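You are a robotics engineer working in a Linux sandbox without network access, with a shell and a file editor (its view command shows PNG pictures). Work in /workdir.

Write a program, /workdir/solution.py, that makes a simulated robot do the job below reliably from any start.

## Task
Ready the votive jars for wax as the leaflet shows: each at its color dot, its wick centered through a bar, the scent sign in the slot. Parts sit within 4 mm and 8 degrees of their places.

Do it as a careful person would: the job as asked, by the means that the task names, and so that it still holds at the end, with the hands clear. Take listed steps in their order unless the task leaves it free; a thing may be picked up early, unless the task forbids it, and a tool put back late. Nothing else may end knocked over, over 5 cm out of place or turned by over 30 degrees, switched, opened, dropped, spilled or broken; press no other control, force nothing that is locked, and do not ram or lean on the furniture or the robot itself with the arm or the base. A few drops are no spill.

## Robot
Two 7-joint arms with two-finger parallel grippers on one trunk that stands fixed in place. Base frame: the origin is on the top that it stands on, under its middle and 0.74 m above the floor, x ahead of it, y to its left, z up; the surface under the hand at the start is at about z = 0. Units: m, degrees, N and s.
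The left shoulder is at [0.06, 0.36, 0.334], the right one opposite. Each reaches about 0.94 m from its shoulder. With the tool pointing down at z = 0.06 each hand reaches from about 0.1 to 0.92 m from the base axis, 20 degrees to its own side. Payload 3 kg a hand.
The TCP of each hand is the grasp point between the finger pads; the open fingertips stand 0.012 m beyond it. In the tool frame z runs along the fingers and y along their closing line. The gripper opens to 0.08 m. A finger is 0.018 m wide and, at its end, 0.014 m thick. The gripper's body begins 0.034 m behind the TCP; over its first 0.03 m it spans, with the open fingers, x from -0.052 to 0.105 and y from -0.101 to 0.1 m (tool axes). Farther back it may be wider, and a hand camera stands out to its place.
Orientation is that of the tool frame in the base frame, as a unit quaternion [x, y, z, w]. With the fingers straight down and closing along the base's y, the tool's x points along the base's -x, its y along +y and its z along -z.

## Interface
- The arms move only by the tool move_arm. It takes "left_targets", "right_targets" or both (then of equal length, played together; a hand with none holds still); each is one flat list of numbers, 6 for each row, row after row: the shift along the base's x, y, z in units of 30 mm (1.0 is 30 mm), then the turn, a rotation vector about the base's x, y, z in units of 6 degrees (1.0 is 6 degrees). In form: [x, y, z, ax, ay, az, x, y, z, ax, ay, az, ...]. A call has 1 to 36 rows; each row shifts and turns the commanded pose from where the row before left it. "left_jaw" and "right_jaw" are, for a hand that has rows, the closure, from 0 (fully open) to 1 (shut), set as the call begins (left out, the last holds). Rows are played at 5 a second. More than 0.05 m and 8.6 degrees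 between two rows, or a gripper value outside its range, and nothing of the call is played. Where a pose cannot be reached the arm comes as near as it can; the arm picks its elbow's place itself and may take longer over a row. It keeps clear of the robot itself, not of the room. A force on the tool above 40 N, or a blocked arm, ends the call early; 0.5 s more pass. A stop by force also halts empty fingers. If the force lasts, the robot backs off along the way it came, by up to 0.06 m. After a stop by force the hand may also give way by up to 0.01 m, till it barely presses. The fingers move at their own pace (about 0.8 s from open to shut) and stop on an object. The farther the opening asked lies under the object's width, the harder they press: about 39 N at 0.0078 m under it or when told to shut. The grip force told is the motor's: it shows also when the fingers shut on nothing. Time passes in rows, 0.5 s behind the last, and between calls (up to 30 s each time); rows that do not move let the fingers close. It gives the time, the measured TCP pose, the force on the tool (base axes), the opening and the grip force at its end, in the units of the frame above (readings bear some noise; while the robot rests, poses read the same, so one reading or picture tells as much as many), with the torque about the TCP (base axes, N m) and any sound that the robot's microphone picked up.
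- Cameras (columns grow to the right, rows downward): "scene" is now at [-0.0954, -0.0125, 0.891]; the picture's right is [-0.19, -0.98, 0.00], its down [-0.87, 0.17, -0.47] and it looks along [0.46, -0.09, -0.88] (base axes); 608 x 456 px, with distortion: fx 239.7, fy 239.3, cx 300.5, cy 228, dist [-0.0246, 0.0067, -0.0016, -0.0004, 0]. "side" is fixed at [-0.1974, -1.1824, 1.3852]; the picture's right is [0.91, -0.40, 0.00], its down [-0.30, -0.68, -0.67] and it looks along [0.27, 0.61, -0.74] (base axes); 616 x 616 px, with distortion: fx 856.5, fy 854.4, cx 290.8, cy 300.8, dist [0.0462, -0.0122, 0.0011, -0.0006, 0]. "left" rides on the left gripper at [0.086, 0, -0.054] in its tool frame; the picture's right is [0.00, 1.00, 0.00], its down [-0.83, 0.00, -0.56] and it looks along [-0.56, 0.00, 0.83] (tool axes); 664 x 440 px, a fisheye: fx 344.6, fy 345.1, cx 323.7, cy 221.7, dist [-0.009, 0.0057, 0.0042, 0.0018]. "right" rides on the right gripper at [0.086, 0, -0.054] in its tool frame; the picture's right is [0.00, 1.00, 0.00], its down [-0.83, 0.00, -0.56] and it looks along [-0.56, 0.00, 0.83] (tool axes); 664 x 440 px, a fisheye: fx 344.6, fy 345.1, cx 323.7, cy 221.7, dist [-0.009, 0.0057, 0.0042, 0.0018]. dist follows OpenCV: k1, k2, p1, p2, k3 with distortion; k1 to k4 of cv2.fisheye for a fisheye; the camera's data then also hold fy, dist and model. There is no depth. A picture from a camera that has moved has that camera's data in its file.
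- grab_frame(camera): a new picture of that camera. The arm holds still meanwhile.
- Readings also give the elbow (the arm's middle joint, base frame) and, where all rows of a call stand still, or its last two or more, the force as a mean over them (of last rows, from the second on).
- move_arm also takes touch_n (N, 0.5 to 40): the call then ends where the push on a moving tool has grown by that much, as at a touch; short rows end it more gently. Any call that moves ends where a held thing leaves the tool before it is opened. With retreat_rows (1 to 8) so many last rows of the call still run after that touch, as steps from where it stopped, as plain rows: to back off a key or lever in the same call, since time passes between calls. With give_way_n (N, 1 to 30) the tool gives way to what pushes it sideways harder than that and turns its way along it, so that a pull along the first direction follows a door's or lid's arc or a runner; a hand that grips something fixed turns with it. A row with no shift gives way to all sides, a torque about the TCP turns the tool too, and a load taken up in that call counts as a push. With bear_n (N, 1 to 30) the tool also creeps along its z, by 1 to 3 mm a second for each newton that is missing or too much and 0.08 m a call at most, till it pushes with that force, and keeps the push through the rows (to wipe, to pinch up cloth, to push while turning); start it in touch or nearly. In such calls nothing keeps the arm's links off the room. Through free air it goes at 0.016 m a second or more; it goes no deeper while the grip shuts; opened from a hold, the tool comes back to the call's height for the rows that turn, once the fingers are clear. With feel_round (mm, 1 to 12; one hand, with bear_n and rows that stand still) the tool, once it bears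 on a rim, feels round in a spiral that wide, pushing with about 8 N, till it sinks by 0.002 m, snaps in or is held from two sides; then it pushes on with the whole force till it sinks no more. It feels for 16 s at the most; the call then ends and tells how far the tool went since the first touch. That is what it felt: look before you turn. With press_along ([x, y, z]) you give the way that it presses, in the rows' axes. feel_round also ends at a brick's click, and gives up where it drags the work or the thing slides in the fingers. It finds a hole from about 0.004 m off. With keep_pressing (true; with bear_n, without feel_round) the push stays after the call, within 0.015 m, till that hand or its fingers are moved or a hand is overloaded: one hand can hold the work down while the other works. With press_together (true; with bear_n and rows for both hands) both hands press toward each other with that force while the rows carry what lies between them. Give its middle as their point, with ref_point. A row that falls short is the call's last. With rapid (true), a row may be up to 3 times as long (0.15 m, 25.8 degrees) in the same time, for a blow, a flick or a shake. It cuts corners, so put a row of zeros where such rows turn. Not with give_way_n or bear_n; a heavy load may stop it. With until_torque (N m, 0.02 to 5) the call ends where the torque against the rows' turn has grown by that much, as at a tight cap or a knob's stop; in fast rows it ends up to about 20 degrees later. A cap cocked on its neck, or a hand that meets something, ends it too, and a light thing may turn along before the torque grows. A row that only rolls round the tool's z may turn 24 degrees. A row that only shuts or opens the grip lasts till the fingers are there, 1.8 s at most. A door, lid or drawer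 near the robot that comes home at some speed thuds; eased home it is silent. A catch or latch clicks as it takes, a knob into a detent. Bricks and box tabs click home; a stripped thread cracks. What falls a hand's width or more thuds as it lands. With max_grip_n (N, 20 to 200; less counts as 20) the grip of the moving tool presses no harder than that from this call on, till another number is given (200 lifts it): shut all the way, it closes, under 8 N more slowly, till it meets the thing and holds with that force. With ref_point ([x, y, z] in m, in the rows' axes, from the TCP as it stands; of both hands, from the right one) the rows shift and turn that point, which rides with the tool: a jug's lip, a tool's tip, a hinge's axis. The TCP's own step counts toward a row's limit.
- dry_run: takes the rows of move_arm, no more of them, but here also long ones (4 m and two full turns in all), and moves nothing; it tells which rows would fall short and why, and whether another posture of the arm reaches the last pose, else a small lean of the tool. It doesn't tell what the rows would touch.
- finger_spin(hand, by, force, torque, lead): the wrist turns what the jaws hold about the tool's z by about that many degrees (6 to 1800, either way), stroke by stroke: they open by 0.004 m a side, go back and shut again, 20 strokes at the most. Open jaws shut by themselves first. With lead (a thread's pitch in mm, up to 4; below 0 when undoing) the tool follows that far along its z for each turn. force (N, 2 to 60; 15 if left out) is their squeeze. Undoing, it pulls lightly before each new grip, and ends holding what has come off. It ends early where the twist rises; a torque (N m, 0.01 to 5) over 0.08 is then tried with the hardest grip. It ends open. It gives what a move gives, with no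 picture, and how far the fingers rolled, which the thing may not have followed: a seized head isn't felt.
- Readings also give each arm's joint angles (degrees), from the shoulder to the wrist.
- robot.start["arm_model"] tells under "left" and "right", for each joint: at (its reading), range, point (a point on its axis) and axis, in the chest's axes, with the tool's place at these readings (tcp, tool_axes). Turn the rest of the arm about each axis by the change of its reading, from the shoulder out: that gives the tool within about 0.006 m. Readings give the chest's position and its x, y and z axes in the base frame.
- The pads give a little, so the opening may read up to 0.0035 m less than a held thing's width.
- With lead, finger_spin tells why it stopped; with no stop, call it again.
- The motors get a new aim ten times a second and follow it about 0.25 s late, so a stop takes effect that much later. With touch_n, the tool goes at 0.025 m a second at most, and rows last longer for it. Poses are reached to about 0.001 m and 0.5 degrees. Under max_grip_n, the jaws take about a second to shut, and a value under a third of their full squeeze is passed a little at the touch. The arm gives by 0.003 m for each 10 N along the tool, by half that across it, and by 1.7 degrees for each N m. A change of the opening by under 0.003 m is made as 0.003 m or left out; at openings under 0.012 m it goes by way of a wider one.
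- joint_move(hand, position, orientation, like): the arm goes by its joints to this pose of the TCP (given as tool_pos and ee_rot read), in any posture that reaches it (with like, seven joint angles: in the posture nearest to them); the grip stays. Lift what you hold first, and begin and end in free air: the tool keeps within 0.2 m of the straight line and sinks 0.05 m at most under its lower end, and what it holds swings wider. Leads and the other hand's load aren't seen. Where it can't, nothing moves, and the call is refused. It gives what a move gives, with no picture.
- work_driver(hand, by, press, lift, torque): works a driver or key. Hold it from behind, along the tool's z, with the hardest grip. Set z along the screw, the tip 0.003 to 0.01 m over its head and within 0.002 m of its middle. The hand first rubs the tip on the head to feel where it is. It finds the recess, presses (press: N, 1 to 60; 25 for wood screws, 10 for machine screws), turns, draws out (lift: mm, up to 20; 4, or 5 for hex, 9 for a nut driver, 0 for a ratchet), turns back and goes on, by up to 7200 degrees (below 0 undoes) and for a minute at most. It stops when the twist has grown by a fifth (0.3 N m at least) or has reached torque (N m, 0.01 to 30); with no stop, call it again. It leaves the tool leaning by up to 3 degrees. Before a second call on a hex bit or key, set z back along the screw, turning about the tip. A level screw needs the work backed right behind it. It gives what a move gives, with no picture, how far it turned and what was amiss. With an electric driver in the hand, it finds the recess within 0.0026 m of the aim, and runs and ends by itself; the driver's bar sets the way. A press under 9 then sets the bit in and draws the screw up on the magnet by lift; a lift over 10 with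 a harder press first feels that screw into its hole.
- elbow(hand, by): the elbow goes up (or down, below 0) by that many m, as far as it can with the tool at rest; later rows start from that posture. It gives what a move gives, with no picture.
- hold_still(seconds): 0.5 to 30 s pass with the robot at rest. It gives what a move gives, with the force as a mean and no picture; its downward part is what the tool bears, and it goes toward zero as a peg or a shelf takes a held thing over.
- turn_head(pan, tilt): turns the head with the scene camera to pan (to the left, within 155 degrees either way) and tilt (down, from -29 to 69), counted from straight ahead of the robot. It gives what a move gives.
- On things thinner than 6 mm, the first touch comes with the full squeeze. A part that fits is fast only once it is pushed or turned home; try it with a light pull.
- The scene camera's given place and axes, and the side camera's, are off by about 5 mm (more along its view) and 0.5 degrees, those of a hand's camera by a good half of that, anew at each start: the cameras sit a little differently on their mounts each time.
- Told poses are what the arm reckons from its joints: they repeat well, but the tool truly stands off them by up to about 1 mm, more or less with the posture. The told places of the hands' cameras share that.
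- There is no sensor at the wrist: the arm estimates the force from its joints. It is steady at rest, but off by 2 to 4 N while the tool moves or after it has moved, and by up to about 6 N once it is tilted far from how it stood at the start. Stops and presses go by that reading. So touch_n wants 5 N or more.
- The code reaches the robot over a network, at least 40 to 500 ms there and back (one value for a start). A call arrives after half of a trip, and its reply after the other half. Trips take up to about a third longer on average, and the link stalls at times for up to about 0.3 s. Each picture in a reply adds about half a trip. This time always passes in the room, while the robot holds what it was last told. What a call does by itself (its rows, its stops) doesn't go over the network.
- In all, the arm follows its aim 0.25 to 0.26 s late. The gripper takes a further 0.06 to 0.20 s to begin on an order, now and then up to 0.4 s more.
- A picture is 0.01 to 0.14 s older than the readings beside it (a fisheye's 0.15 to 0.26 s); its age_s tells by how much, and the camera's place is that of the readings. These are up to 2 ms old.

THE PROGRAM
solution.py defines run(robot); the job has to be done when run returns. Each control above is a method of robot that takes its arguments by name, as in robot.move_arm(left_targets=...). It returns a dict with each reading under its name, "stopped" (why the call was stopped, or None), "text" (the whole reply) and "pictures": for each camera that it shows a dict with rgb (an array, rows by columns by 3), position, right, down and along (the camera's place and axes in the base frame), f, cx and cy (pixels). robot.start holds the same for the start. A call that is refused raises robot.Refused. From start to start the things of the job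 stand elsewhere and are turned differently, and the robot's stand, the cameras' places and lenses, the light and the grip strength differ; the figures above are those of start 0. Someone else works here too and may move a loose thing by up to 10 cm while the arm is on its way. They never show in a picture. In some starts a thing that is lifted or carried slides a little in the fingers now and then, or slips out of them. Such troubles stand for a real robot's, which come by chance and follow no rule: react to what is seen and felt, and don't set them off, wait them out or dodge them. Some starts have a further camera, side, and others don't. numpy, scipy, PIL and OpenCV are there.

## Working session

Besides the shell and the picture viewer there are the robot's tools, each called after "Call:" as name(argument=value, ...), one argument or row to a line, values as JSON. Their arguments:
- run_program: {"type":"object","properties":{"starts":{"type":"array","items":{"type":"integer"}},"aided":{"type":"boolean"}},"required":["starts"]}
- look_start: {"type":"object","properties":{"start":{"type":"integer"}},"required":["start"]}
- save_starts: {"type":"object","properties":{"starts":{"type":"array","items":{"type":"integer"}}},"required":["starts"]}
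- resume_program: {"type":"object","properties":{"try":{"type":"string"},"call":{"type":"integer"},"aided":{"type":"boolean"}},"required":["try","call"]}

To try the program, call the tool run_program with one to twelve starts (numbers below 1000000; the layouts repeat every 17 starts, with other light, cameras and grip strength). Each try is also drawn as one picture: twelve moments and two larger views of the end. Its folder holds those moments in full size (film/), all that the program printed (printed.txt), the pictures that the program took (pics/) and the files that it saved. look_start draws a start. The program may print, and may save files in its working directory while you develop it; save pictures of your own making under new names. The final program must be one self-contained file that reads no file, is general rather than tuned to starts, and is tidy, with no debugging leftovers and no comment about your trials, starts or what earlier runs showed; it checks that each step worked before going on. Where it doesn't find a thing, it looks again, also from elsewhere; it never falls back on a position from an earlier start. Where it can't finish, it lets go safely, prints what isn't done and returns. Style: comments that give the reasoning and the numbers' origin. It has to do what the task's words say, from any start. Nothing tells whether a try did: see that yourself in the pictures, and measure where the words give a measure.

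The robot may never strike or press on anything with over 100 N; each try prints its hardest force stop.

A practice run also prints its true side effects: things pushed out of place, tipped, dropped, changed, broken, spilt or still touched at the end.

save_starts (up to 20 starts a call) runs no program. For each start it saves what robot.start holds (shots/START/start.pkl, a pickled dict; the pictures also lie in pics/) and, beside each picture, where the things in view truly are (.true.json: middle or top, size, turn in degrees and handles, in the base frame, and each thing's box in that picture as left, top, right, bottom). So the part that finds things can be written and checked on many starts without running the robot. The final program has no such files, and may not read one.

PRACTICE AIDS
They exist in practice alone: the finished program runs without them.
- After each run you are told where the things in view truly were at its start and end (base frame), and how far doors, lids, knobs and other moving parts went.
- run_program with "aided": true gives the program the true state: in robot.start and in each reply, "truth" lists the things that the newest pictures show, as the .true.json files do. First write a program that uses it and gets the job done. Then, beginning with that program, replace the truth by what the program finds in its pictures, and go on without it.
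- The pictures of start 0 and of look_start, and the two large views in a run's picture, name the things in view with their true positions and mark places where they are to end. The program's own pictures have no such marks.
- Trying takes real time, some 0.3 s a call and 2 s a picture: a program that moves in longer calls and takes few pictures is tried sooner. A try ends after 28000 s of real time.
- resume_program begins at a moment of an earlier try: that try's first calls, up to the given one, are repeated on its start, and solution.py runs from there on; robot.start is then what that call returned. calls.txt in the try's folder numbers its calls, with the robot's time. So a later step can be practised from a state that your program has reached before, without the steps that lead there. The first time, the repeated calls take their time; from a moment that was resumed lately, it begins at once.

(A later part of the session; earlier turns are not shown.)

Call:
run_program(
  starts=[306,307,308,309,310,311],
)

```text
start 306: the program ran to its end; ended at 679 s after 458 calls; force stops 0; side effects: none; picture: runs/058_start306/film.png
truly, at the start (base frame, m): amber votive jar middle [0.437, 0.102, 0.031], turned -127.0 degrees; tabbed wick middle [0.215, -0.281, 0.045], turned -99.0 degrees; wick bar middle [0.391, -0.345, 0.007], turned -16.0 degrees; green votive jar middle [0.487, 0.253, 0.031], turned -95.0 degrees; tabbed wick middle [0.319, -0.404, 0.045], turned -128.0 degrees; wick bar middle [0.471, -0.432, 0.007], turned -48.0 degrees; blue votive jar middle [0.238, 0.131, 0.031], turned -57.0 degrees; tabbed wick middle [0.195, -0.4, 0.006], turned -110.0 degrees; wick bar middle [0.438, -0.507, 0.007], turned 6.0 degrees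; scent sign middle [0.548, -0.323, 0.038], turned -95.0 degrees; leaflet middle [0.64, 0.004, 0.133], turned -87.0 degrees; sign block middle [0.548, -0.323, 0.013], turned -95.0 degrees
truly, at the end (base frame, m): amber votive jar middle [0.35, -0.02, 0.041], turned -143.0 degrees; tabbed wick middle [0.35, -0.219, 0.063], turned -105.0 degrees; wick bar middle [0.349, -0.019, 0.075], turned 0.0 degrees; green votive jar middle [0.349, -0.119, 0.041], turned -95.0 degrees; tabbed wick middle [0.35, -0.119, 0.063], turned 176.0 degrees; wick bar middle [0.349, -0.12, 0.075], turned 0.0 degrees; blue votive jar middle [0.349, -0.22, 0.041], turned -27.0 degrees; tabbed wick middle [0.35, -0.021, 0.063], turned 27.0 degrees; wick bar middle [0.35, -0.22, 0.075], turned 0.0 degrees; scent sign middle [0.408, -0.119, 0.04], turned -90.0 degrees
The jars are ready for wax.

start 307: the program ran to its end; ended at 581 s after 458 calls; force stops 0; side effects: none; picture: runs/058_start307/film.png
truly, at the start (base frame, m): amber votive jar middle [0.169, -0.034, 0.031], turned 176.0 degrees; tabbed wick middle [0.183, -0.389, 0.045], turned -88.0 degrees; wick bar middle [0.484, -0.375, 0.007], turned 22.0 degrees; green votive jar middle [0.515, 0.101, 0.031], turned 23.0 degrees; tabbed wick middle [0.381, -0.517, 0.045], turned -88.0 degrees; wick bar middle [0.324, -0.464, 0.007], turned 14.0 degrees; blue votive jar middle [0.106, 0.154, 0.031], turned 42.0 degrees; tabbed wick middle [0.221, -0.458, 0.045], turned -86.0 degrees; wick bar middle [0.565, -0.509, 0.007], turned -80.0 degrees; scent sign middle [0.462, -0.492, 0.038], turned -82.0 degrees; sign block middle [0.462, -0.492, 0.013], turned -82.0 degrees; leaflet middle [0.645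, -0.22, 0.133], turned -91.0 degrees; scent oil tin middle [0.699, -0.72, 0.055], turned 0.0 degrees
truly, at the end (base frame, m): amber votive jar middle [0.35, -0.12, 0.041], turned 176.0 degrees; tabbed wick middle [0.35, -0.32, 0.063], turned -87.0 degrees; wick bar middle [0.35, -0.22, 0.075], turned 0.0 degrees; green votive jar middle [0.349, -0.221, 0.041], turned 23.0 degrees; tabbed wick middle [0.349, -0.22, 0.063], turned -82.0 degrees; wick bar middle [0.35, -0.12, 0.075], turned 0.0 degrees; blue votive jar middle [0.349, -0.32, 0.041], turned 27.0 degrees; tabbed wick middle [0.349, -0.121, 0.063], turned -120.0 degrees; wick bar middle [0.35, -0.32, 0.075], turned 0.0 degrees; scent sign middle [0.408, -0.221, 0.04], turned -90.0 degrees
The jars are ready for wax.

start 308: the program ran to its end; ended at 698 s after 473 calls; force stops 0; side effects: none; picture: runs/058_start308/film.png
truly, at the start (base frame, m): amber votive jar middle [0.186, -0.054, 0.031], turned 157.0 degrees; tabbed wick middle [0.301, -0.397, 0.045], turned -78.0 degrees; wick bar middle [0.387, -0.343, 0.007], turned 148.0 degrees; green votive jar middle [0.314, 0.146, 0.031], turned -28.0 degrees; tabbed wick middle [0.262, -0.275, 0.045], turned -93.0 degrees; wick bar middle [0.384, -0.405, 0.007], turned -8.0 degrees; blue votive jar middle [0.223, 0.276, 0.031], turned 103.0 degrees; tabbed wick middle [0.337, -0.509, 0.045], turned -98.0 degrees; wick bar middle [0.407, -0.526, 0.007], turned 62.0 degrees; scent sign middle [0.509, -0.395, 0.038], turned -96.0 degrees; leaflet middle [0.644, -0.032, 0.133], turned -91.0 degrees; sign block middle [0.509, -0.395, 0.013], turned -96.0 degrees; scent oil tin middle [0.699, -0.62, 0.055], turned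 0.0 degrees
truly, at the end (base frame, m): amber votive jar middle [0.349, -0.019, 0.041], turned 152.0 degrees; tabbed wick middle [0.349, -0.021, 0.063], turned -104.0 degrees; wick bar middle [0.35, -0.021, 0.075], turned 180.0 degrees; green votive jar middle [0.349, -0.12, 0.041], turned -36.0 degrees; tabbed wick middle [0.349, -0.121, 0.063], turned -83.0 degrees; wick bar middle [0.349, -0.22, 0.075], turned 0.0 degrees; blue votive jar middle [0.349, -0.22, 0.041], turned 73.0 degrees; tabbed wick middle [0.349, -0.22, 0.063], turned -83.0 degrees; wick bar middle [0.349, -0.12, 0.075], turned 0.0 degrees; scent sign middle [0.408, -0.119, 0.04], turned -90.0 degrees
Trying again, since the left hand ended 371 mm and 0 degrees off its goal (stopped in row 5 (left hand): the held thing left the tool; the commanded pose is now the measured one).
The jars are ready for wax.

start 309: the program ran to its end; ended at 615 s after 417 calls; force stops 0; side effects: none; picture: runs/058_start309/film.png
truly, at the start (base frame, m): amber votive jar middle [0.2, 0.231, 0.031], turned 97.0 degrees; tabbed wick middle [0.266, -0.172, 0.045], turned -83.0 degrees; wick bar middle [0.348, -0.226, 0.007], turned 19.0 degrees; green votive jar middle [0.535, 0.245, 0.031], turned 94.0 degrees; tabbed wick middle [0.21, -0.3, 0.045], turned -118.0 degrees; wick bar middle [0.354, -0.309, 0.007], turned 13.0 degrees; blue votive jar middle [0.438, 0.325, 0.031], turned 43.0 degrees; tabbed wick middle [0.263, -0.235, 0.045], turned -86.0 degrees; wick bar middle [0.467, -0.413, 0.007], turned -9.0 degrees; scent sign middle [0.458, -0.292, 0.038], turned -70.0 degrees; sign block middle [0.458, -0.292, 0.013], turned -70.0 degrees; leaflet middle [0.625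, -0.106, 0.133], turned -96.0 degrees; scent oil tin middle [0.699, -0.52, 0.055], turned 0.0 degrees; soy wax box middle [0.689, 0.48, 0.07], turned -84.0 degrees
truly, at the end (base frame, m): amber votive jar middle [0.35, 0.08, 0.041], turned 97.0 degrees; tabbed wick middle [0.35, 0.08, 0.063], turned -88.0 degrees; wick bar middle [0.349, 0.08, 0.075], turned 180.0 degrees; green votive jar middle [0.35, -0.02, 0.041], turned 96.0 degrees; tabbed wick middle [0.35, -0.02, 0.063], turned -86.0 degrees; wick bar middle [0.349, -0.12, 0.075], turned 0.0 degrees; blue votive jar middle [0.349, -0.12, 0.041], turned 29.0 degrees; tabbed wick middle [0.35, -0.12, 0.063], turned -98.0 degrees; wick bar middle [0.349, -0.021, 0.075], turned 0.0 degrees; scent sign middle [0.408, -0.019, 0.04], turned -90.0 degrees
The jars are ready for wax.

start 310: the program ran to its end; ended at 694 s after 391 calls; force stops 0; side effects: none; picture: runs/058_start310/film.png
truly, at the start (base frame, m): amber votive jar middle [0.233, 0.163, 0.031], turned -153.0 degrees; tabbed wick middle [0.229, -0.251, 0.045], turned -54.0 degrees; wick bar middle [0.354, -0.253, 0.007], turned -5.0 degrees; green votive jar middle [0.441, 0.281, 0.031], turned -145.0 degrees; tabbed wick middle [0.171, -0.226, 0.045], turned -71.0 degrees; wick bar middle [0.332, -0.348, 0.007], turned 12.0 degrees; blue votive jar middle [0.257, 0.293, 0.031], turned -28.0 degrees; tabbed wick middle [0.331, -0.397, 0.045], turned -124.0 degrees; wick bar middle [0.547, -0.39, 0.007], turned 177.0 degrees; scent sign middle [0.463, -0.292, 0.038], turned -88.0 degrees; leaflet middle [0.595, 0.003, 0.133], turned -98.0 degrees; sign block middle [0.463, -0.292, 0.013], turned -88.0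 degrees; scent oil tin middle [0.699, -0.52, 0.055], turned 0.0 degrees
truly, at the end (base frame, m): amber votive jar middle [0.35, 0.079, 0.041], turned -93.0 degrees; tabbed wick middle [0.35, 0.079, 0.063], turned -53.0 degrees; wick bar middle [0.349, 0.079, 0.075], turned 0.0 degrees; green votive jar middle [0.349, -0.02, 0.041], turned -146.0 degrees; tabbed wick middle [0.35, -0.12, 0.063], turned -79.0 degrees; wick bar middle [0.349, -0.02, 0.075], turned 0.0 degrees; blue votive jar middle [0.349, -0.12, 0.041], turned -14.0 degrees; tabbed wick middle [0.35, -0.019, 0.063], turned -142.0 degrees; wick bar middle [0.35, -0.12, 0.075], turned 179.0 degrees; scent sign middle [0.407, -0.019, 0.04], turned -90.0 degrees
The jars are ready for wax.

start 311: the program ran to its end; ended at 565 s after 415 calls; force stops 0; side effects: none; picture: runs/058_start311/film.png
truly, at the start (base frame, m): amber votive jar middle [0.295, 0.233, 0.031], turned 83.0 degrees; tabbed wick middle [0.186, -0.185, 0.045], turned -123.0 degrees; wick bar middle [0.373, -0.229, 0.007], turned -19.0 degrees; green votive jar middle [0.428, 0.224, 0.031], turned 39.0 degrees; tabbed wick middle [0.248, -0.253, 0.045], turned -62.0 degrees; wick bar middle [0.336, -0.282, 0.007], turned -1.0 degrees; blue votive jar middle [0.105, 0.237, 0.031], turned -134.0 degrees; tabbed wick middle [0.123, -0.241, 0.045], turned -63.0 degrees; wick bar middle [0.345, -0.382, 0.007], turned -170.0 degrees; scent sign middle [0.45, -0.324, 0.038], turned -81.0 degrees; scent oil tin middle [0.699, -0.52, 0.055], turned 0.0 degrees; leaflet middle [0.591, -0.086, 0.133], turned -91.0 degrees; sign block middle [0.45, -0.324, 0.013], turned -81.0 degrees
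truly, at the end (base frame, m): amber votive jar middle [0.349, 0.08, 0.041], turned 128.0 degrees; tabbed wick middle [0.35, -0.12, 0.063], turned -125.0 degrees; wick bar middle [0.35, -0.02, 0.075], turned 0.0 degrees; green votive jar middle [0.349, -0.02, 0.041], turned 39.0 degrees; tabbed wick middle [0.348, 0.08, 0.063], turned -53.0 degrees; wick bar middle [0.35, -0.12, 0.075], turned 0.0 degrees; blue votive jar middle [0.35, -0.12, 0.041], turned 136.0 degrees; tabbed wick middle [0.35, -0.02, 0.063], turned -95.0 degrees; wick bar middle [0.349, 0.081, 0.075], turned -180.0 degrees; scent sign middle [0.407, -0.021, 0.04], turned -90.0 degrees
The jars are ready for wax.
```

View /workdir/runs/058_start308/film.png

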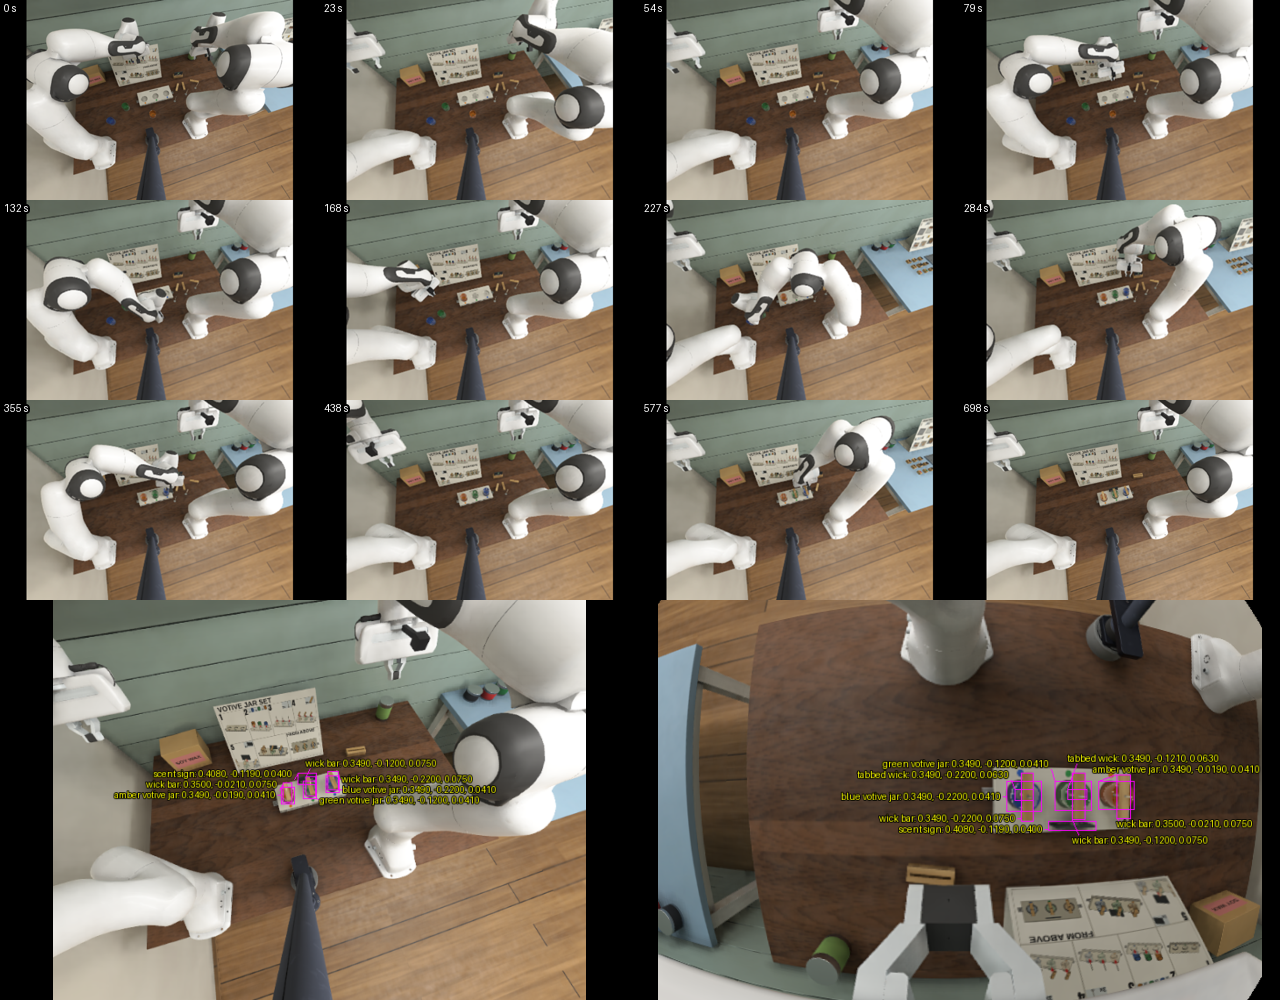

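Call:
run_program(
  starts=[312,313,314,315,316,317],
)

```text
start 312: the program ran to its end; ended at 594 s after 419 calls; force stops 0; side effects: none; picture: runs/059_start312/film.png
truly, at the start (base frame, m): amber votive jar middle [0.363, 0.299, 0.031], turned 146.0 degrees; tabbed wick middle [0.256, -0.092, 0.045], turned -107.0 degrees; wick bar middle [0.335, -0.117, 0.007], turned -1.0 degrees; green votive jar middle [0.533, 0.392, 0.031], turned 81.0 degrees; tabbed wick middle [0.179, -0.175, 0.045], turned -54.0 degrees; wick bar middle [0.356, -0.174, 0.007], turned 146.0 degrees; blue votive jar middle [0.363, 0.402, 0.031], turned 100.0 degrees; tabbed wick middle [0.311, -0.278, 0.045], turned -62.0 degrees; wick bar middle [0.419, -0.268, 0.007], turned 79.0 degrees; scent sign middle [0.462, -0.134, 0.038], turned -83.0 degrees; leaflet middle [0.612, 0.113, 0.133], turned -87.0 degrees; sign block middle [0.462, -0.134, 0.013], turned -83.0 degrees; scent oil tin middle [0.699, -0.42, 0.055], turned 0.0 degrees; soy wax box middle [0.689, 0.58, 0.07], turned -84.0 degrees
truly, at the end (base frame, m): amber votive jar middle [0.349, 0.18, 0.041], turned 176.0 degrees; tabbed wick middle [0.35, 0.081, 0.063], turned -108.0 degrees; wick bar middle [0.349, 0.179, 0.075], turned -180.0 degrees; green votive jar middle [0.35, 0.08, 0.041], turned 63.0 degrees; tabbed wick middle [0.349, -0.02, 0.063], turned -53.0 degrees; wick bar middle [0.35, -0.021, 0.075], turned 180.0 degrees; blue votive jar middle [0.349, -0.021, 0.041], turned 70.0 degrees; tabbed wick middle [0.349, 0.18, 0.063], turned -63.0 degrees; wick bar middle [0.35, 0.08, 0.075], turned -180.0 degrees; scent sign middle [0.407, 0.081, 0.04], turned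 -90.0 degrees
The jars are ready for wax.

start 313: the program ran to its end; ended at 648 s after 459 calls; force stops 0; side effects: none; picture: runs/059_start313/film.png
truly, at the start (base frame, m): amber votive jar middle [0.407, 0.286, 0.031], turned -69.0 degrees; tabbed wick middle [0.255, -0.138, 0.045], turned -104.0 degrees; wick bar middle [0.56, -0.079, 0.007], turned 162.0 degrees; green votive jar middle [0.391, 0.379, 0.031], turned -75.0 degrees; tabbed wick middle [0.309, -0.256, 0.045], turned -107.0 degrees; wick bar middle [0.326, -0.19, 0.007], turned 35.0 degrees; blue votive jar middle [0.237, 0.267, 0.031], turned -86.0 degrees; tabbed wick middle [0.142, -0.186, 0.045], turned -86.0 degrees; wick bar middle [0.401, -0.297, 0.007], turned -25.0 degrees; scent sign middle [0.496, -0.206, 0.038], turned -63.0 degrees; leaflet middle [0.624, 0.21, 0.133], turned -79.0 degrees; scent oil tin middle [0.699, -0.42, 0.055], turned 0.0 degrees; sign block middle [0.496, -0.206, 0.013], turned -63.0 degrees
truly, at the end (base frame, m): amber votive jar middle [0.35, 0.18, 0.041], turned -69.0 degrees; tabbed wick middle [0.349, 0.179, 0.063], turned -112.0 degrees; wick bar middle [0.349, 0.08, 0.075], turned 180.0 degrees; green votive jar middle [0.349, 0.08, 0.041], turned -100.0 degrees; tabbed wick middle [0.35, 0.081, 0.063], turned -110.0 degrees; wick bar middle [0.349, 0.18, 0.075], turned 180.0 degrees; blue votive jar middle [0.35, -0.02, 0.041], turned -114.0 degrees; tabbed wick middle [0.349, -0.021, 0.063], turned -82.0 degrees; wick bar middle [0.349, -0.02, 0.075], turned 180.0 degrees; scent sign middle [0.407, 0.081, 0.04], turned -90.0 degrees
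Trying again, since the left hand ended 235 mm and 11 degrees off its goal (stopped in row 4 (left hand): the held thing left the tool; the commanded pose is now the measured one).
Trying again, since the right hand ended 132 mm and 20 degrees off its goal (stopped in row 9 (right hand): the held thing left the tool; the commanded pose is now the measured one).
The jars are ready for wax.

start 314: the program ran to its end; ended at 597 s after 418 calls; force stops 0; side effects: none; picture: runs/059_start314/film.png
truly, at the start (base frame, m): amber votive jar middle [0.185, 0.2, 0.031], turned -112.0 degrees; tabbed wick middle [0.167, -0.031, 0.045], turned -88.0 degrees; wick bar middle [0.373, -0.142, 0.007], turned 34.0 degrees; green votive jar middle [0.424, 0.366, 0.031], turned 88.0 degrees; tabbed wick middle [0.278, -0.191, 0.045], turned -117.0 degrees; wick bar middle [0.351, -0.211, 0.007], turned -11.0 degrees; blue votive jar middle [0.275, 0.398, 0.031], turned -30.0 degrees; tabbed wick middle [0.189, -0.278, 0.045], turned -67.0 degrees; wick bar middle [0.42, -0.393, 0.007], turned -157.0 degrees; scent sign middle [0.454, -0.223, 0.038], turned -101.0 degrees; scent oil tin middle [0.699, -0.42, 0.055], turned 0.0 degrees; sign block middle [0.454, -0.223, 0.013], turned -101.0 degrees; leaflet middle [0.621, 0.009, 0.133], turned -93.0 degrees; soy wax box middle [0.689, 0.58, 0.07], turned -84.0 degrees
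truly, at the end (base frame, m): amber votive jar middle [0.35, 0.181, 0.041], turned -112.0 degrees; tabbed wick middle [0.349, 0.18, 0.063], turned -82.0 degrees; wick bar middle [0.349, 0.179, 0.075], turned 180.0 degrees; green votive jar middle [0.349, 0.08, 0.041], turned 87.0 degrees; tabbed wick middle [0.349, 0.08, 0.063], turned -116.0 degrees; wick bar middle [0.35, -0.021, 0.075], turned 0.0 degrees; blue votive jar middle [0.35, -0.02, 0.041], turned -15.0 degrees; tabbed wick middle [0.35, -0.02, 0.063], turned -57.0 degrees; wick bar middle [0.35, 0.08, 0.075], turned 180.0 degrees; scent sign middle [0.407, 0.081, 0.04], turned -90.0 degrees
The jars are ready for wax.

start 315: the program ran to its end; ended at 579 s after 394 calls; force stops 0; side effects: none; picture: runs/059_start315/film.png
truly, at the start (base frame, m): amber votive jar middle [0.203, 0.074, 0.031], turned 65.0 degrees; tabbed wick middle [0.302, -0.242, 0.045], turned -119.0 degrees; wick bar middle [0.249, -0.139, 0.007], turned -110.0 degrees; green votive jar middle [0.347, 0.21, 0.031], turned 129.0 degrees; tabbed wick middle [0.37, -0.226, 0.045], turned -59.0 degrees; wick bar middle [0.322, -0.342, 0.007], turned -36.0 degrees; blue votive jar middle [0.058, 0.194, 0.031], turned 140.0 degrees; tabbed wick middle [0.231, -0.273, 0.045], turned -110.0 degrees; wick bar middle [0.435, -0.427, 0.007], turned 14.0 degrees; scent sign middle [0.53, -0.246, 0.038], turned -65.0 degrees; leaflet middle [0.62, 0.035, 0.133], turned -88.0 degrees; sign block middle [0.53, -0.246, 0.013], turned -65.0 degrees; scent oil tin middle [0.699, -0.52, 0.055], turned 0.0 degrees
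truly, at the end (base frame, m): amber votive jar middle [0.349, 0.08, 0.041], turned 65.0 degrees; tabbed wick middle [0.349, 0.08, 0.063], turned -119.0 degrees; wick bar middle [0.349, 0.079, 0.075], turned 0.0 degrees; green votive jar middle [0.35, -0.021, 0.041], turned 129.0 degrees; tabbed wick middle [0.35, -0.119, 0.063], turned -58.0 degrees; wick bar middle [0.35, -0.121, 0.075], turned 0.0 degrees; blue votive jar middle [0.349, -0.119, 0.041], turned 111.0 degrees; tabbed wick middle [0.35, -0.02, 0.063], turned -113.0 degrees; wick bar middle [0.349, -0.02, 0.075], turned 0.0 degrees; scent sign middle [0.408, -0.021, 0.04], turned -90.0 degrees
The jars are ready for wax.

start 316: the program ran to its end; ended at 544 s after 383 calls; force stops 0; side effects: none; picture: runs/059_start316/film.png
truly, at the start (base frame, m): amber votive jar middle [0.24, 0.4, 0.031], turned 22.0 degrees; tabbed wick middle [0.23, -0.012, 0.045], turned -125.0 degrees; wick bar middle [0.354, 0.008, 0.009], turned 13.0 degrees; green votive jar middle [0.392, 0.569, 0.031], turned -20.0 degrees; tabbed wick middle [0.13, 0.01, 0.045], turned -63.0 degrees; wick bar middle [0.326, -0.054, 0.007], turned -19.0 degrees; blue votive jar middle [0.199, 0.578, 0.031], turned 115.0 degrees; tabbed wick middle [0.241, -0.153, 0.045], turned -61.0 degrees; wick bar middle [0.444, -0.214, 0.007], turned 19.0 degrees; scent sign middle [0.466, -0.095, 0.038], turned -111.0 degrees; leaflet middle [0.573, 0.264, 0.133], turned -99.0 degrees; sign block middle [0.466, -0.095, 0.013], turned -111.0 degrees
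truly, at the end (base frame, m): amber votive jar middle [0.349, 0.279, 0.041], turned 23.0 degrees; tabbed wick middle [0.35, 0.181, 0.063], turned -127.0 degrees; wick bar middle [0.35, 0.079, 0.075], turned 180.0 degrees; green votive jar middle [0.35, 0.18, 0.041], turned -65.0 degrees; tabbed wick middle [0.35, 0.28, 0.063], turned -64.0 degrees; wick bar middle [0.35, 0.281, 0.075], turned -1.0 degrees; blue votive jar middle [0.349, 0.08, 0.041], turned 41.0 degrees; tabbed wick middle [0.35, 0.081, 0.063], turned -52.0 degrees; wick bar middle [0.35, 0.179, 0.075], turned -180.0 degrees; scent sign middle [0.408, 0.181, 0.04], turned -90.0 degrees
The jars are ready for wax.

start 317: the program ran to its end; ended at 670 s after 450 calls; force stops 0; side effects: none; picture: runs/059_start317/film.png
truly, at the start (base frame, m): amber votive jar middle [0.257, 0.135, 0.031], turned -116.0 degrees; tabbed wick middle [0.24, -0.262, 0.045], turned -62.0 degrees; wick bar middle [0.174, -0.183, 0.007], turned 20.0 degrees; green votive jar middle [0.296, 0.305, 0.031], turned 88.0 degrees; tabbed wick middle [0.308, -0.407, 0.045], turned -104.0 degrees; wick bar middle [0.334, -0.326, 0.007], turned 143.0 degrees; blue votive jar middle [0.096, 0.208, 0.031], turned 112.0 degrees; tabbed wick middle [0.242, -0.341, 0.045], turned -105.0 degrees; wick bar middle [0.261, -0.502, 0.007], turned 154.0 degrees; scent sign middle [0.44, -0.376, 0.038], turned -100.0 degrees; leaflet middle [0.548, -0.042, 0.133], turned -72.0 degrees; sign block middle [0.44, -0.376, 0.013], turned -100.0 degrees
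truly, at the end (base frame, m): amber votive jar middle [0.3, 0.03, 0.041], turned -116.0 degrees; tabbed wick middle [0.3, -0.069, 0.063], turned -67.0 degrees; wick bar middle [0.299, 0.03, 0.075], turned 0.0 degrees; green votive jar middle [0.299, -0.07, 0.041], turned 88.0 degrees; tabbed wick middle [0.3, 0.031, 0.063], turned -135.0 degrees; wick bar middle [0.3, -0.17, 0.075], turned 180.0 degrees; blue votive jar middle [0.299, -0.17, 0.041], turned 87.0 degrees; tabbed wick middle [0.3, -0.17, 0.063], turned -90.0 degrees; wick bar middle [0.3, -0.07, 0.075], turned 180.0 degrees; scent sign middle [0.358, -0.069, 0.04], turned -90.0 degrees
Trying again, since the right hand ended 291 mm and 11 degrees off its goal (stopped in row 6 (right hand): the held thing left the tool; the commanded pose is now the measured one).
The jars are ready for wax.
```

Call:
run_program(
  starts=[318,319,320,321,322,323],
)

```text
start 318: the program ran to its end; ended at 636 s after 385 calls; force stops 0; side effects: none; picture: runs/060_start318/film.png
truly, at the start (base frame, m): amber votive jar middle [0.285, 0.526, 0.031], turned 2.0 degrees; tabbed wick middle [0.22, 0.068, 0.045], turned -110.0 degrees; wick bar middle [0.332, 0.069, 0.007], turned 5.0 degrees; green votive jar middle [0.375, 0.553, 0.031], turned 69.0 degrees; tabbed wick middle [0.142, 0.057, 0.045], turned -91.0 degrees; wick bar middle [0.351, -0.026, 0.007], turned -24.0 degrees; blue votive jar middle [0.165, 0.523, 0.031], turned 14.0 degrees; tabbed wick middle [0.157, -0.056, 0.045], turned -56.0 degrees; wick bar middle [0.455, -0.061, 0.007], turned 156.0 degrees; scent sign middle [0.54, 0.018, 0.038], turned -105.0 degrees; sign block middle [0.54, 0.018, 0.013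], turned -105.0 degrees; leaflet middle [0.588, 0.308, 0.133], turned -82.0 degrees; soy wax box middle [0.689, 0.78, 0.07], turned -84.0 degrees; scent oil tin middle [0.699, -0.22, 0.055], turned 0.0 degrees
truly, at the end (base frame, m): amber votive jar middle [0.349, 0.38, 0.041], turned 3.0 degrees; tabbed wick middle [0.35, 0.279, 0.063], turned -83.0 degrees; wick bar middle [0.349, 0.28, 0.075], turned 180.0 degrees; green votive jar middle [0.35, 0.28, 0.041], turned 70.0 degrees; tabbed wick middle [0.349, 0.379, 0.063], turned 127.0 degrees; wick bar middle [0.35, 0.38, 0.075], turned 0.0 degrees; blue votive jar middle [0.35, 0.179, 0.041], turned -46.0 degrees; tabbed wick middle [0.349, 0.18, 0.063], turned -53.0 degrees; wick bar middle [0.349, 0.181, 0.075], turned 180.0 degrees; scent sign middle [0.407, 0.279, 0.04], turned -90.0 degrees
The jars are ready for wax.

start 319: the program ran to its end; ended at 642 s after 454 calls; force stops 0; side effects: none; picture: runs/060_start319/film.png
truly, at the start (base frame, m): amber votive jar middle [0.214, 0.151, 0.031], turned -61.0 degrees; tabbed wick middle [0.12, -0.064, 0.045], turned -86.0 degrees; wick bar middle [0.39, -0.198, 0.007], turned 57.0 degrees; green votive jar middle [0.443, 0.223, 0.031], turned -179.0 degrees; tabbed wick middle [0.241, -0.204, 0.045], turned -114.0 degrees; wick bar middle [0.414, -0.315, 0.007], turned 163.0 degrees; blue votive jar middle [0.324, 0.382, 0.031], turned -178.0 degrees; tabbed wick middle [0.271, -0.356, 0.045], turned -79.0 degrees; wick bar middle [0.45, -0.392, 0.007], turned 166.0 degrees; scent sign middle [0.455, -0.194, 0.038], turned -89.0 degrees; leaflet middle [0.608, 0.012, 0.133], turned -96.0 degrees; sign block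 middle [0.455, -0.194, 0.013], turned -89.0 degrees; scent oil tin middle [0.699, -0.47, 0.055], turned 0.0 degrees
truly, at the end (base frame, m): amber votive jar middle [0.349, 0.13, 0.041], turned 14.0 degrees; tabbed wick middle [0.349, 0.031, 0.063], turned -92.0 degrees; wick bar middle [0.348, 0.13, 0.075], turned 180.0 degrees; green votive jar middle [0.349, 0.03, 0.041], turned -179.0 degrees; tabbed wick middle [0.349, -0.07, 0.063], turned -123.0 degrees; wick bar middle [0.35, 0.03, 0.075], turned -180.0 degrees; blue votive jar middle [0.349, -0.071, 0.041], turned 167.0 degrees; tabbed wick middle [0.349, 0.129, 0.063], turned -97.0 degrees; wick bar middle [0.349, -0.07, 0.075], turned -179.0 degrees; scent sign middle [0.407, 0.029, 0.04], turned -90.0 degrees
Trying again, since the left hand ended 123 mm and 85 degrees off its goal (stopped in row 14 (left hand): the held thing left the tool; the commanded pose is now the measured one).
Trying again, since the right hand ended 245 mm and 10 degrees off its goal (stopped in row 5 (right hand): the held thing left the tool; the commanded pose is now the measured one).
The jars are ready for wax.

start 320: the program ran to its end; ended at 548 s after 396 calls; force stops 0; side effects: none; picture: runs/060_start320/film.png
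truly, at the start (base frame, m): amber votive jar middle [0.251, 0.194, 0.031], turned -24.0 degrees; tabbed wick middle [0.126, -0.136, 0.045], turned -101.0 degrees; wick bar middle [0.304, -0.198, 0.007], turned -14.0 degrees; green votive jar middle [0.45, 0.095, 0.031], turned 0.0 degrees; tabbed wick middle [0.322, -0.354, 0.045], turned -91.0 degrees; wick bar middle [0.275, -0.291, 0.007], turned 94.0 degrees; blue votive jar middle [0.091, 0.203, 0.031], turned 16.0 degrees; tabbed wick middle [0.217, -0.365, 0.045], turned -109.0 degrees; wick bar middle [0.4, -0.336, 0.007], turned -127.0 degrees; scent sign middle [0.513, -0.248, 0.038], turned -79.0 degrees; leaflet middle [0.611, 0.064, 0.133], turned -89.0 degrees; scent oil tin middle [0.649, -0.52, 0.055], turned 0.0 degrees; sign block middle [0.513, -0.248, 0.013], turned -79.0 degrees
truly, at the end (base frame, m): amber votive jar middle [0.299, 0.08, 0.041], turned 35.0 degrees; tabbed wick middle [0.299, -0.02, 0.063], turned -97.0 degrees; wick bar middle [0.299, 0.08, 0.075], turned 0.0 degrees; green votive jar middle [0.299, -0.02, 0.041], turned -1.0 degrees; tabbed wick middle [0.3, -0.12, 0.063], turned 162.0 degrees; wick bar middle [0.299, -0.121, 0.075], turned -180.0 degrees; blue votive jar middle [0.3, -0.12, 0.041], turned 15.0 degrees; tabbed wick middle [0.3, 0.08, 0.063], turned -85.0 degrees; wick bar middle [0.299, -0.02, 0.075], turned 180.0 degrees; scent sign middle [0.357, -0.019, 0.04], turned -90.0 degrees
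The jars are ready for wax.

start 321: the program ran to its end; ended at 637 s after 391 calls; force stops 0; side effects: none; picture: runs/060_start321/film.png
truly, at the start (base frame, m): amber votive jar middle [0.285, 0.231, 0.031], turned 94.0 degrees; tabbed wick middle [0.19, -0.201, 0.045], turned -124.0 degrees; wick bar middle [0.485, -0.119, 0.007], turned -83.0 degrees; green votive jar middle [0.442, 0.226, 0.031], turned 53.0 degrees; tabbed wick middle [0.329, -0.348, 0.045], turned -111.0 degrees; wick bar middle [0.4, -0.331, 0.007], turned -23.0 degrees; blue votive jar middle [0.293, 0.375, 0.031], turned 179.0 degrees; tabbed wick middle [0.298, -0.273, 0.045], turned -116.0 degrees; wick bar middle [0.297, -0.437, 0.007], turned -108.0 degrees; scent sign middle [0.506, -0.304, 0.038], turned -116.0 degrees; sign block middle [0.506, -0.304, 0.013], turned -116.0 degrees; leaflet middle [0.64, -0.017, 0.133], turned -88.0 degrees; scent oil tin middle [0.699, -0.52, 0.055], turned 0.0 degrees
truly, at the end (base frame, m): amber votive jar middle [0.35, 0.079, 0.041], turned 139.0 degrees; tabbed wick middle [0.348, 0.079, 0.063], turned -113.0 degrees; wick bar middle [0.348, 0.08, 0.075], turned 0.0 degrees; green votive jar middle [0.35, -0.02, 0.041], turned 54.0 degrees; tabbed wick middle [0.35, -0.019, 0.063], turned -160.0 degrees; wick bar middle [0.349, -0.119, 0.075], turned 180.0 degrees; blue votive jar middle [0.349, -0.12, 0.041], turned 164.0 degrees; tabbed wick middle [0.35, -0.119, 0.063], turned -114.0 degrees; wick bar middle [0.35, -0.02, 0.075], turned 180.0 degrees; scent sign middle [0.408, -0.019, 0.04], turned -90.0 degrees
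The jars are ready for wax.

start 322: the program ran to its end; ended at 630 s after 438 calls; force stops 0; side effects: none; picture: runs/060_start322/film.png
truly, at the start (base frame, m): amber votive jar middle [0.231, 0.1, 0.031], turned 168.0 degrees; tabbed wick middle [0.142, -0.209, 0.045], turned -113.0 degrees; wick bar middle [0.457, -0.302, 0.007], turned 37.0 degrees; green votive jar middle [0.324, 0.308, 0.031], turned 121.0 degrees; tabbed wick middle [0.372, -0.321, 0.045], turned -79.0 degrees; wick bar middle [0.396, -0.401, 0.007], turned 24.0 degrees; blue votive jar middle [0.134, 0.193, 0.031], turned -36.0 degrees; tabbed wick middle [0.168, -0.283, 0.045], turned -109.0 degrees; wick bar middle [0.342, -0.494, 0.007], turned 54.0 degrees; scent sign middle [0.554, -0.206, 0.038], turned -107.0 degrees; leaflet middle [0.59, 0.084, 0.133], turned -84.0 degrees; sign block middle [0.554, -0.206, 0.013], turned -107.0 degrees
truly, at the end (base frame, m): amber votive jar middle [0.349, 0.03, 0.041], turned -117.0 degrees; tabbed wick middle [0.35, 0.03, 0.063], turned -116.0 degrees; wick bar middle [0.35, 0.03, 0.075], turned 0.0 degrees; green votive jar middle [0.349, -0.07, 0.041], turned 121.0 degrees; tabbed wick middle [0.349, -0.07, 0.063], turned -69.0 degrees; wick bar middle [0.35, -0.07, 0.075], turned 0.0 degrees; blue votive jar middle [0.35, -0.17, 0.041], turned -51.0 degrees; tabbed wick middle [0.351, -0.17, 0.063], turned -113.0 degrees; wick bar middle [0.35, -0.17, 0.075], turned 0.0 degrees; scent sign middle [0.407, -0.071, 0.04], turned -90.0 degrees
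The jars are ready for wax.

start 323: the program ran to its end; ended at 656 s after 454 calls; force stops 0; side effects: none; picture: runs/060_start323/film.png
truly, at the start (base frame, m): amber votive jar middle [0.437, 0.102, 0.031], turned -127.0 degrees; tabbed wick middle [0.215, -0.281, 0.045], turned -99.0 degrees; wick bar middle [0.391, -0.345, 0.007], turned -16.0 degrees; green votive jar middle [0.487, 0.253, 0.031], turned -95.0 degrees; tabbed wick middle [0.319, -0.404, 0.045], turned -128.0 degrees; wick bar middle [0.471, -0.432, 0.007], turned -48.0 degrees; blue votive jar middle [0.238, 0.131, 0.031], turned -57.0 degrees; tabbed wick middle [0.195, -0.4, 0.006], turned -110.0 degrees; wick bar middle [0.438, -0.507, 0.007], turned 6.0 degrees; scent sign middle [0.548, -0.323, 0.038], turned -95.0 degrees; leaflet middle [0.64, 0.004, 0.133], turned -87.0 degrees; sign block middle [0.548, -0.323, 0.013], turned -95.0 degrees; scent oil tin middle [0.699, -0.62, 0.055], turned 0.0 degrees
truly, at the end (base frame, m): amber votive jar middle [0.349, -0.02, 0.041], turned -142.0 degrees; tabbed wick middle [0.35, -0.22, 0.063], turned -104.0 degrees; wick bar middle [0.349, -0.02, 0.075], turned 0.0 degrees; green votive jar middle [0.349, -0.12, 0.041], turned -95.0 degrees; tabbed wick middle [0.348, -0.12, 0.063], turned -178.0 degrees; wick bar middle [0.349, -0.22, 0.075], turned 0.0 degrees; blue votive jar middle [0.35, -0.22, 0.041], turned -27.0 degrees; tabbed wick middle [0.349, -0.021, 0.063], turned 127.0 degrees; wick bar middle [0.349, -0.12, 0.075], turned -1.0 degrees; scent sign middle [0.408, -0.119, 0.04], turned -90.0 degrees
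The jars are ready for wax.
```

```bash
cd /workdir/runs; ls 060_start319; head -5 060_start319/calls.txt | cut -c1-260; for d in 058_* 059_* 060_*; do echo "$d: left-tool=$(grep -c 'left the tool' $d/calls.txt) thud=$(grep -ci 'thud' $d/calls.txt) printed=$(grep -c Trying $d/printed.txt)"; done; cd /workdir; cp solution.py dev/final_v12.py; grep -nE "open\(|pickle|truth|import os|note\(" solution.py
```

```text
calls.txt
film
film.png
pics
printed.txt
solution.py
1 0.8 s move_arm
2 2.4 s move_arm
3 3.5 s move_arm
4 4.3 s move_arm
5 5.6 s joint_move
058_start306: left-tool=0 thud=0 printed=0
058_start307: left-tool=0 thud=0 printed=0
058_start308: left-tool=0 thud=0 printed=1
058_start309: left-tool=0 thud=0 printed=0
058_start310: left-tool=0 thud=0 printed=0
058_start311: left-tool=0 thud=0 printed=0
059_start312: left-tool=0 thud=0 printed=0
059_start313: left-tool=0 thud=0 printed=2
059_start314: left-tool=0 thud=0 printed=0
059_start315: left-tool=0 thud=0 printed=0
059_start316: left-tool=0 thud=0 printed=0
059_start317: left-tool=0 thud=0 printed=1
060_start318: left-tool=0 thud=0 printed=0
060_start319: left-tool=0 thud=0 printed=2
060_start320: left-tool=0 thud=0 printed=0
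060_start321: left-tool=0 thud=0 printed=0
060_start322: left-tool=0 thud=0 printed=0
060_start323: left-tool=0 thud=0 printed=0
```

View /workdir/runs/060_start319/film.png

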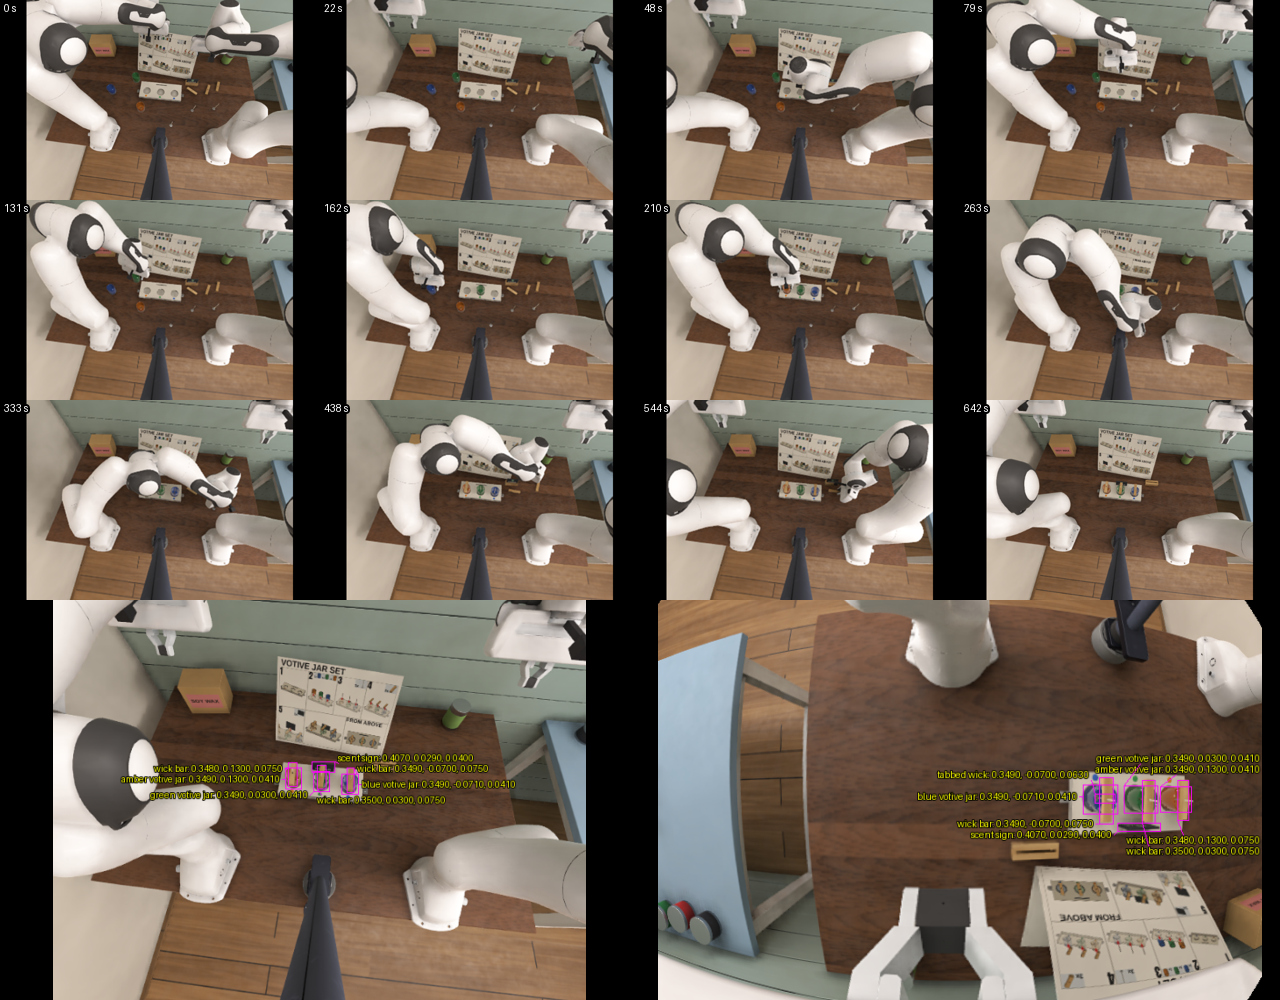

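```bash
cd /workdir; md5sum solution.py runs/058_start306/solution.py runs/059_start317/solution.py runs/060_start323/solution.py; python3 -m py_compile solution.py && echo compiles; rm -rf __pycache__
```

```text
3c83850c827540f4d78805314813546a  solution.py
3c83850c827540f4d78805314813546a  runs/058_start306/solution.py
3c83850c827540f4d78805314813546a  runs/059_start317/solution.py
3c83850c827540f4d78805314813546a  runs/060_start323/solution.py
compiles
```

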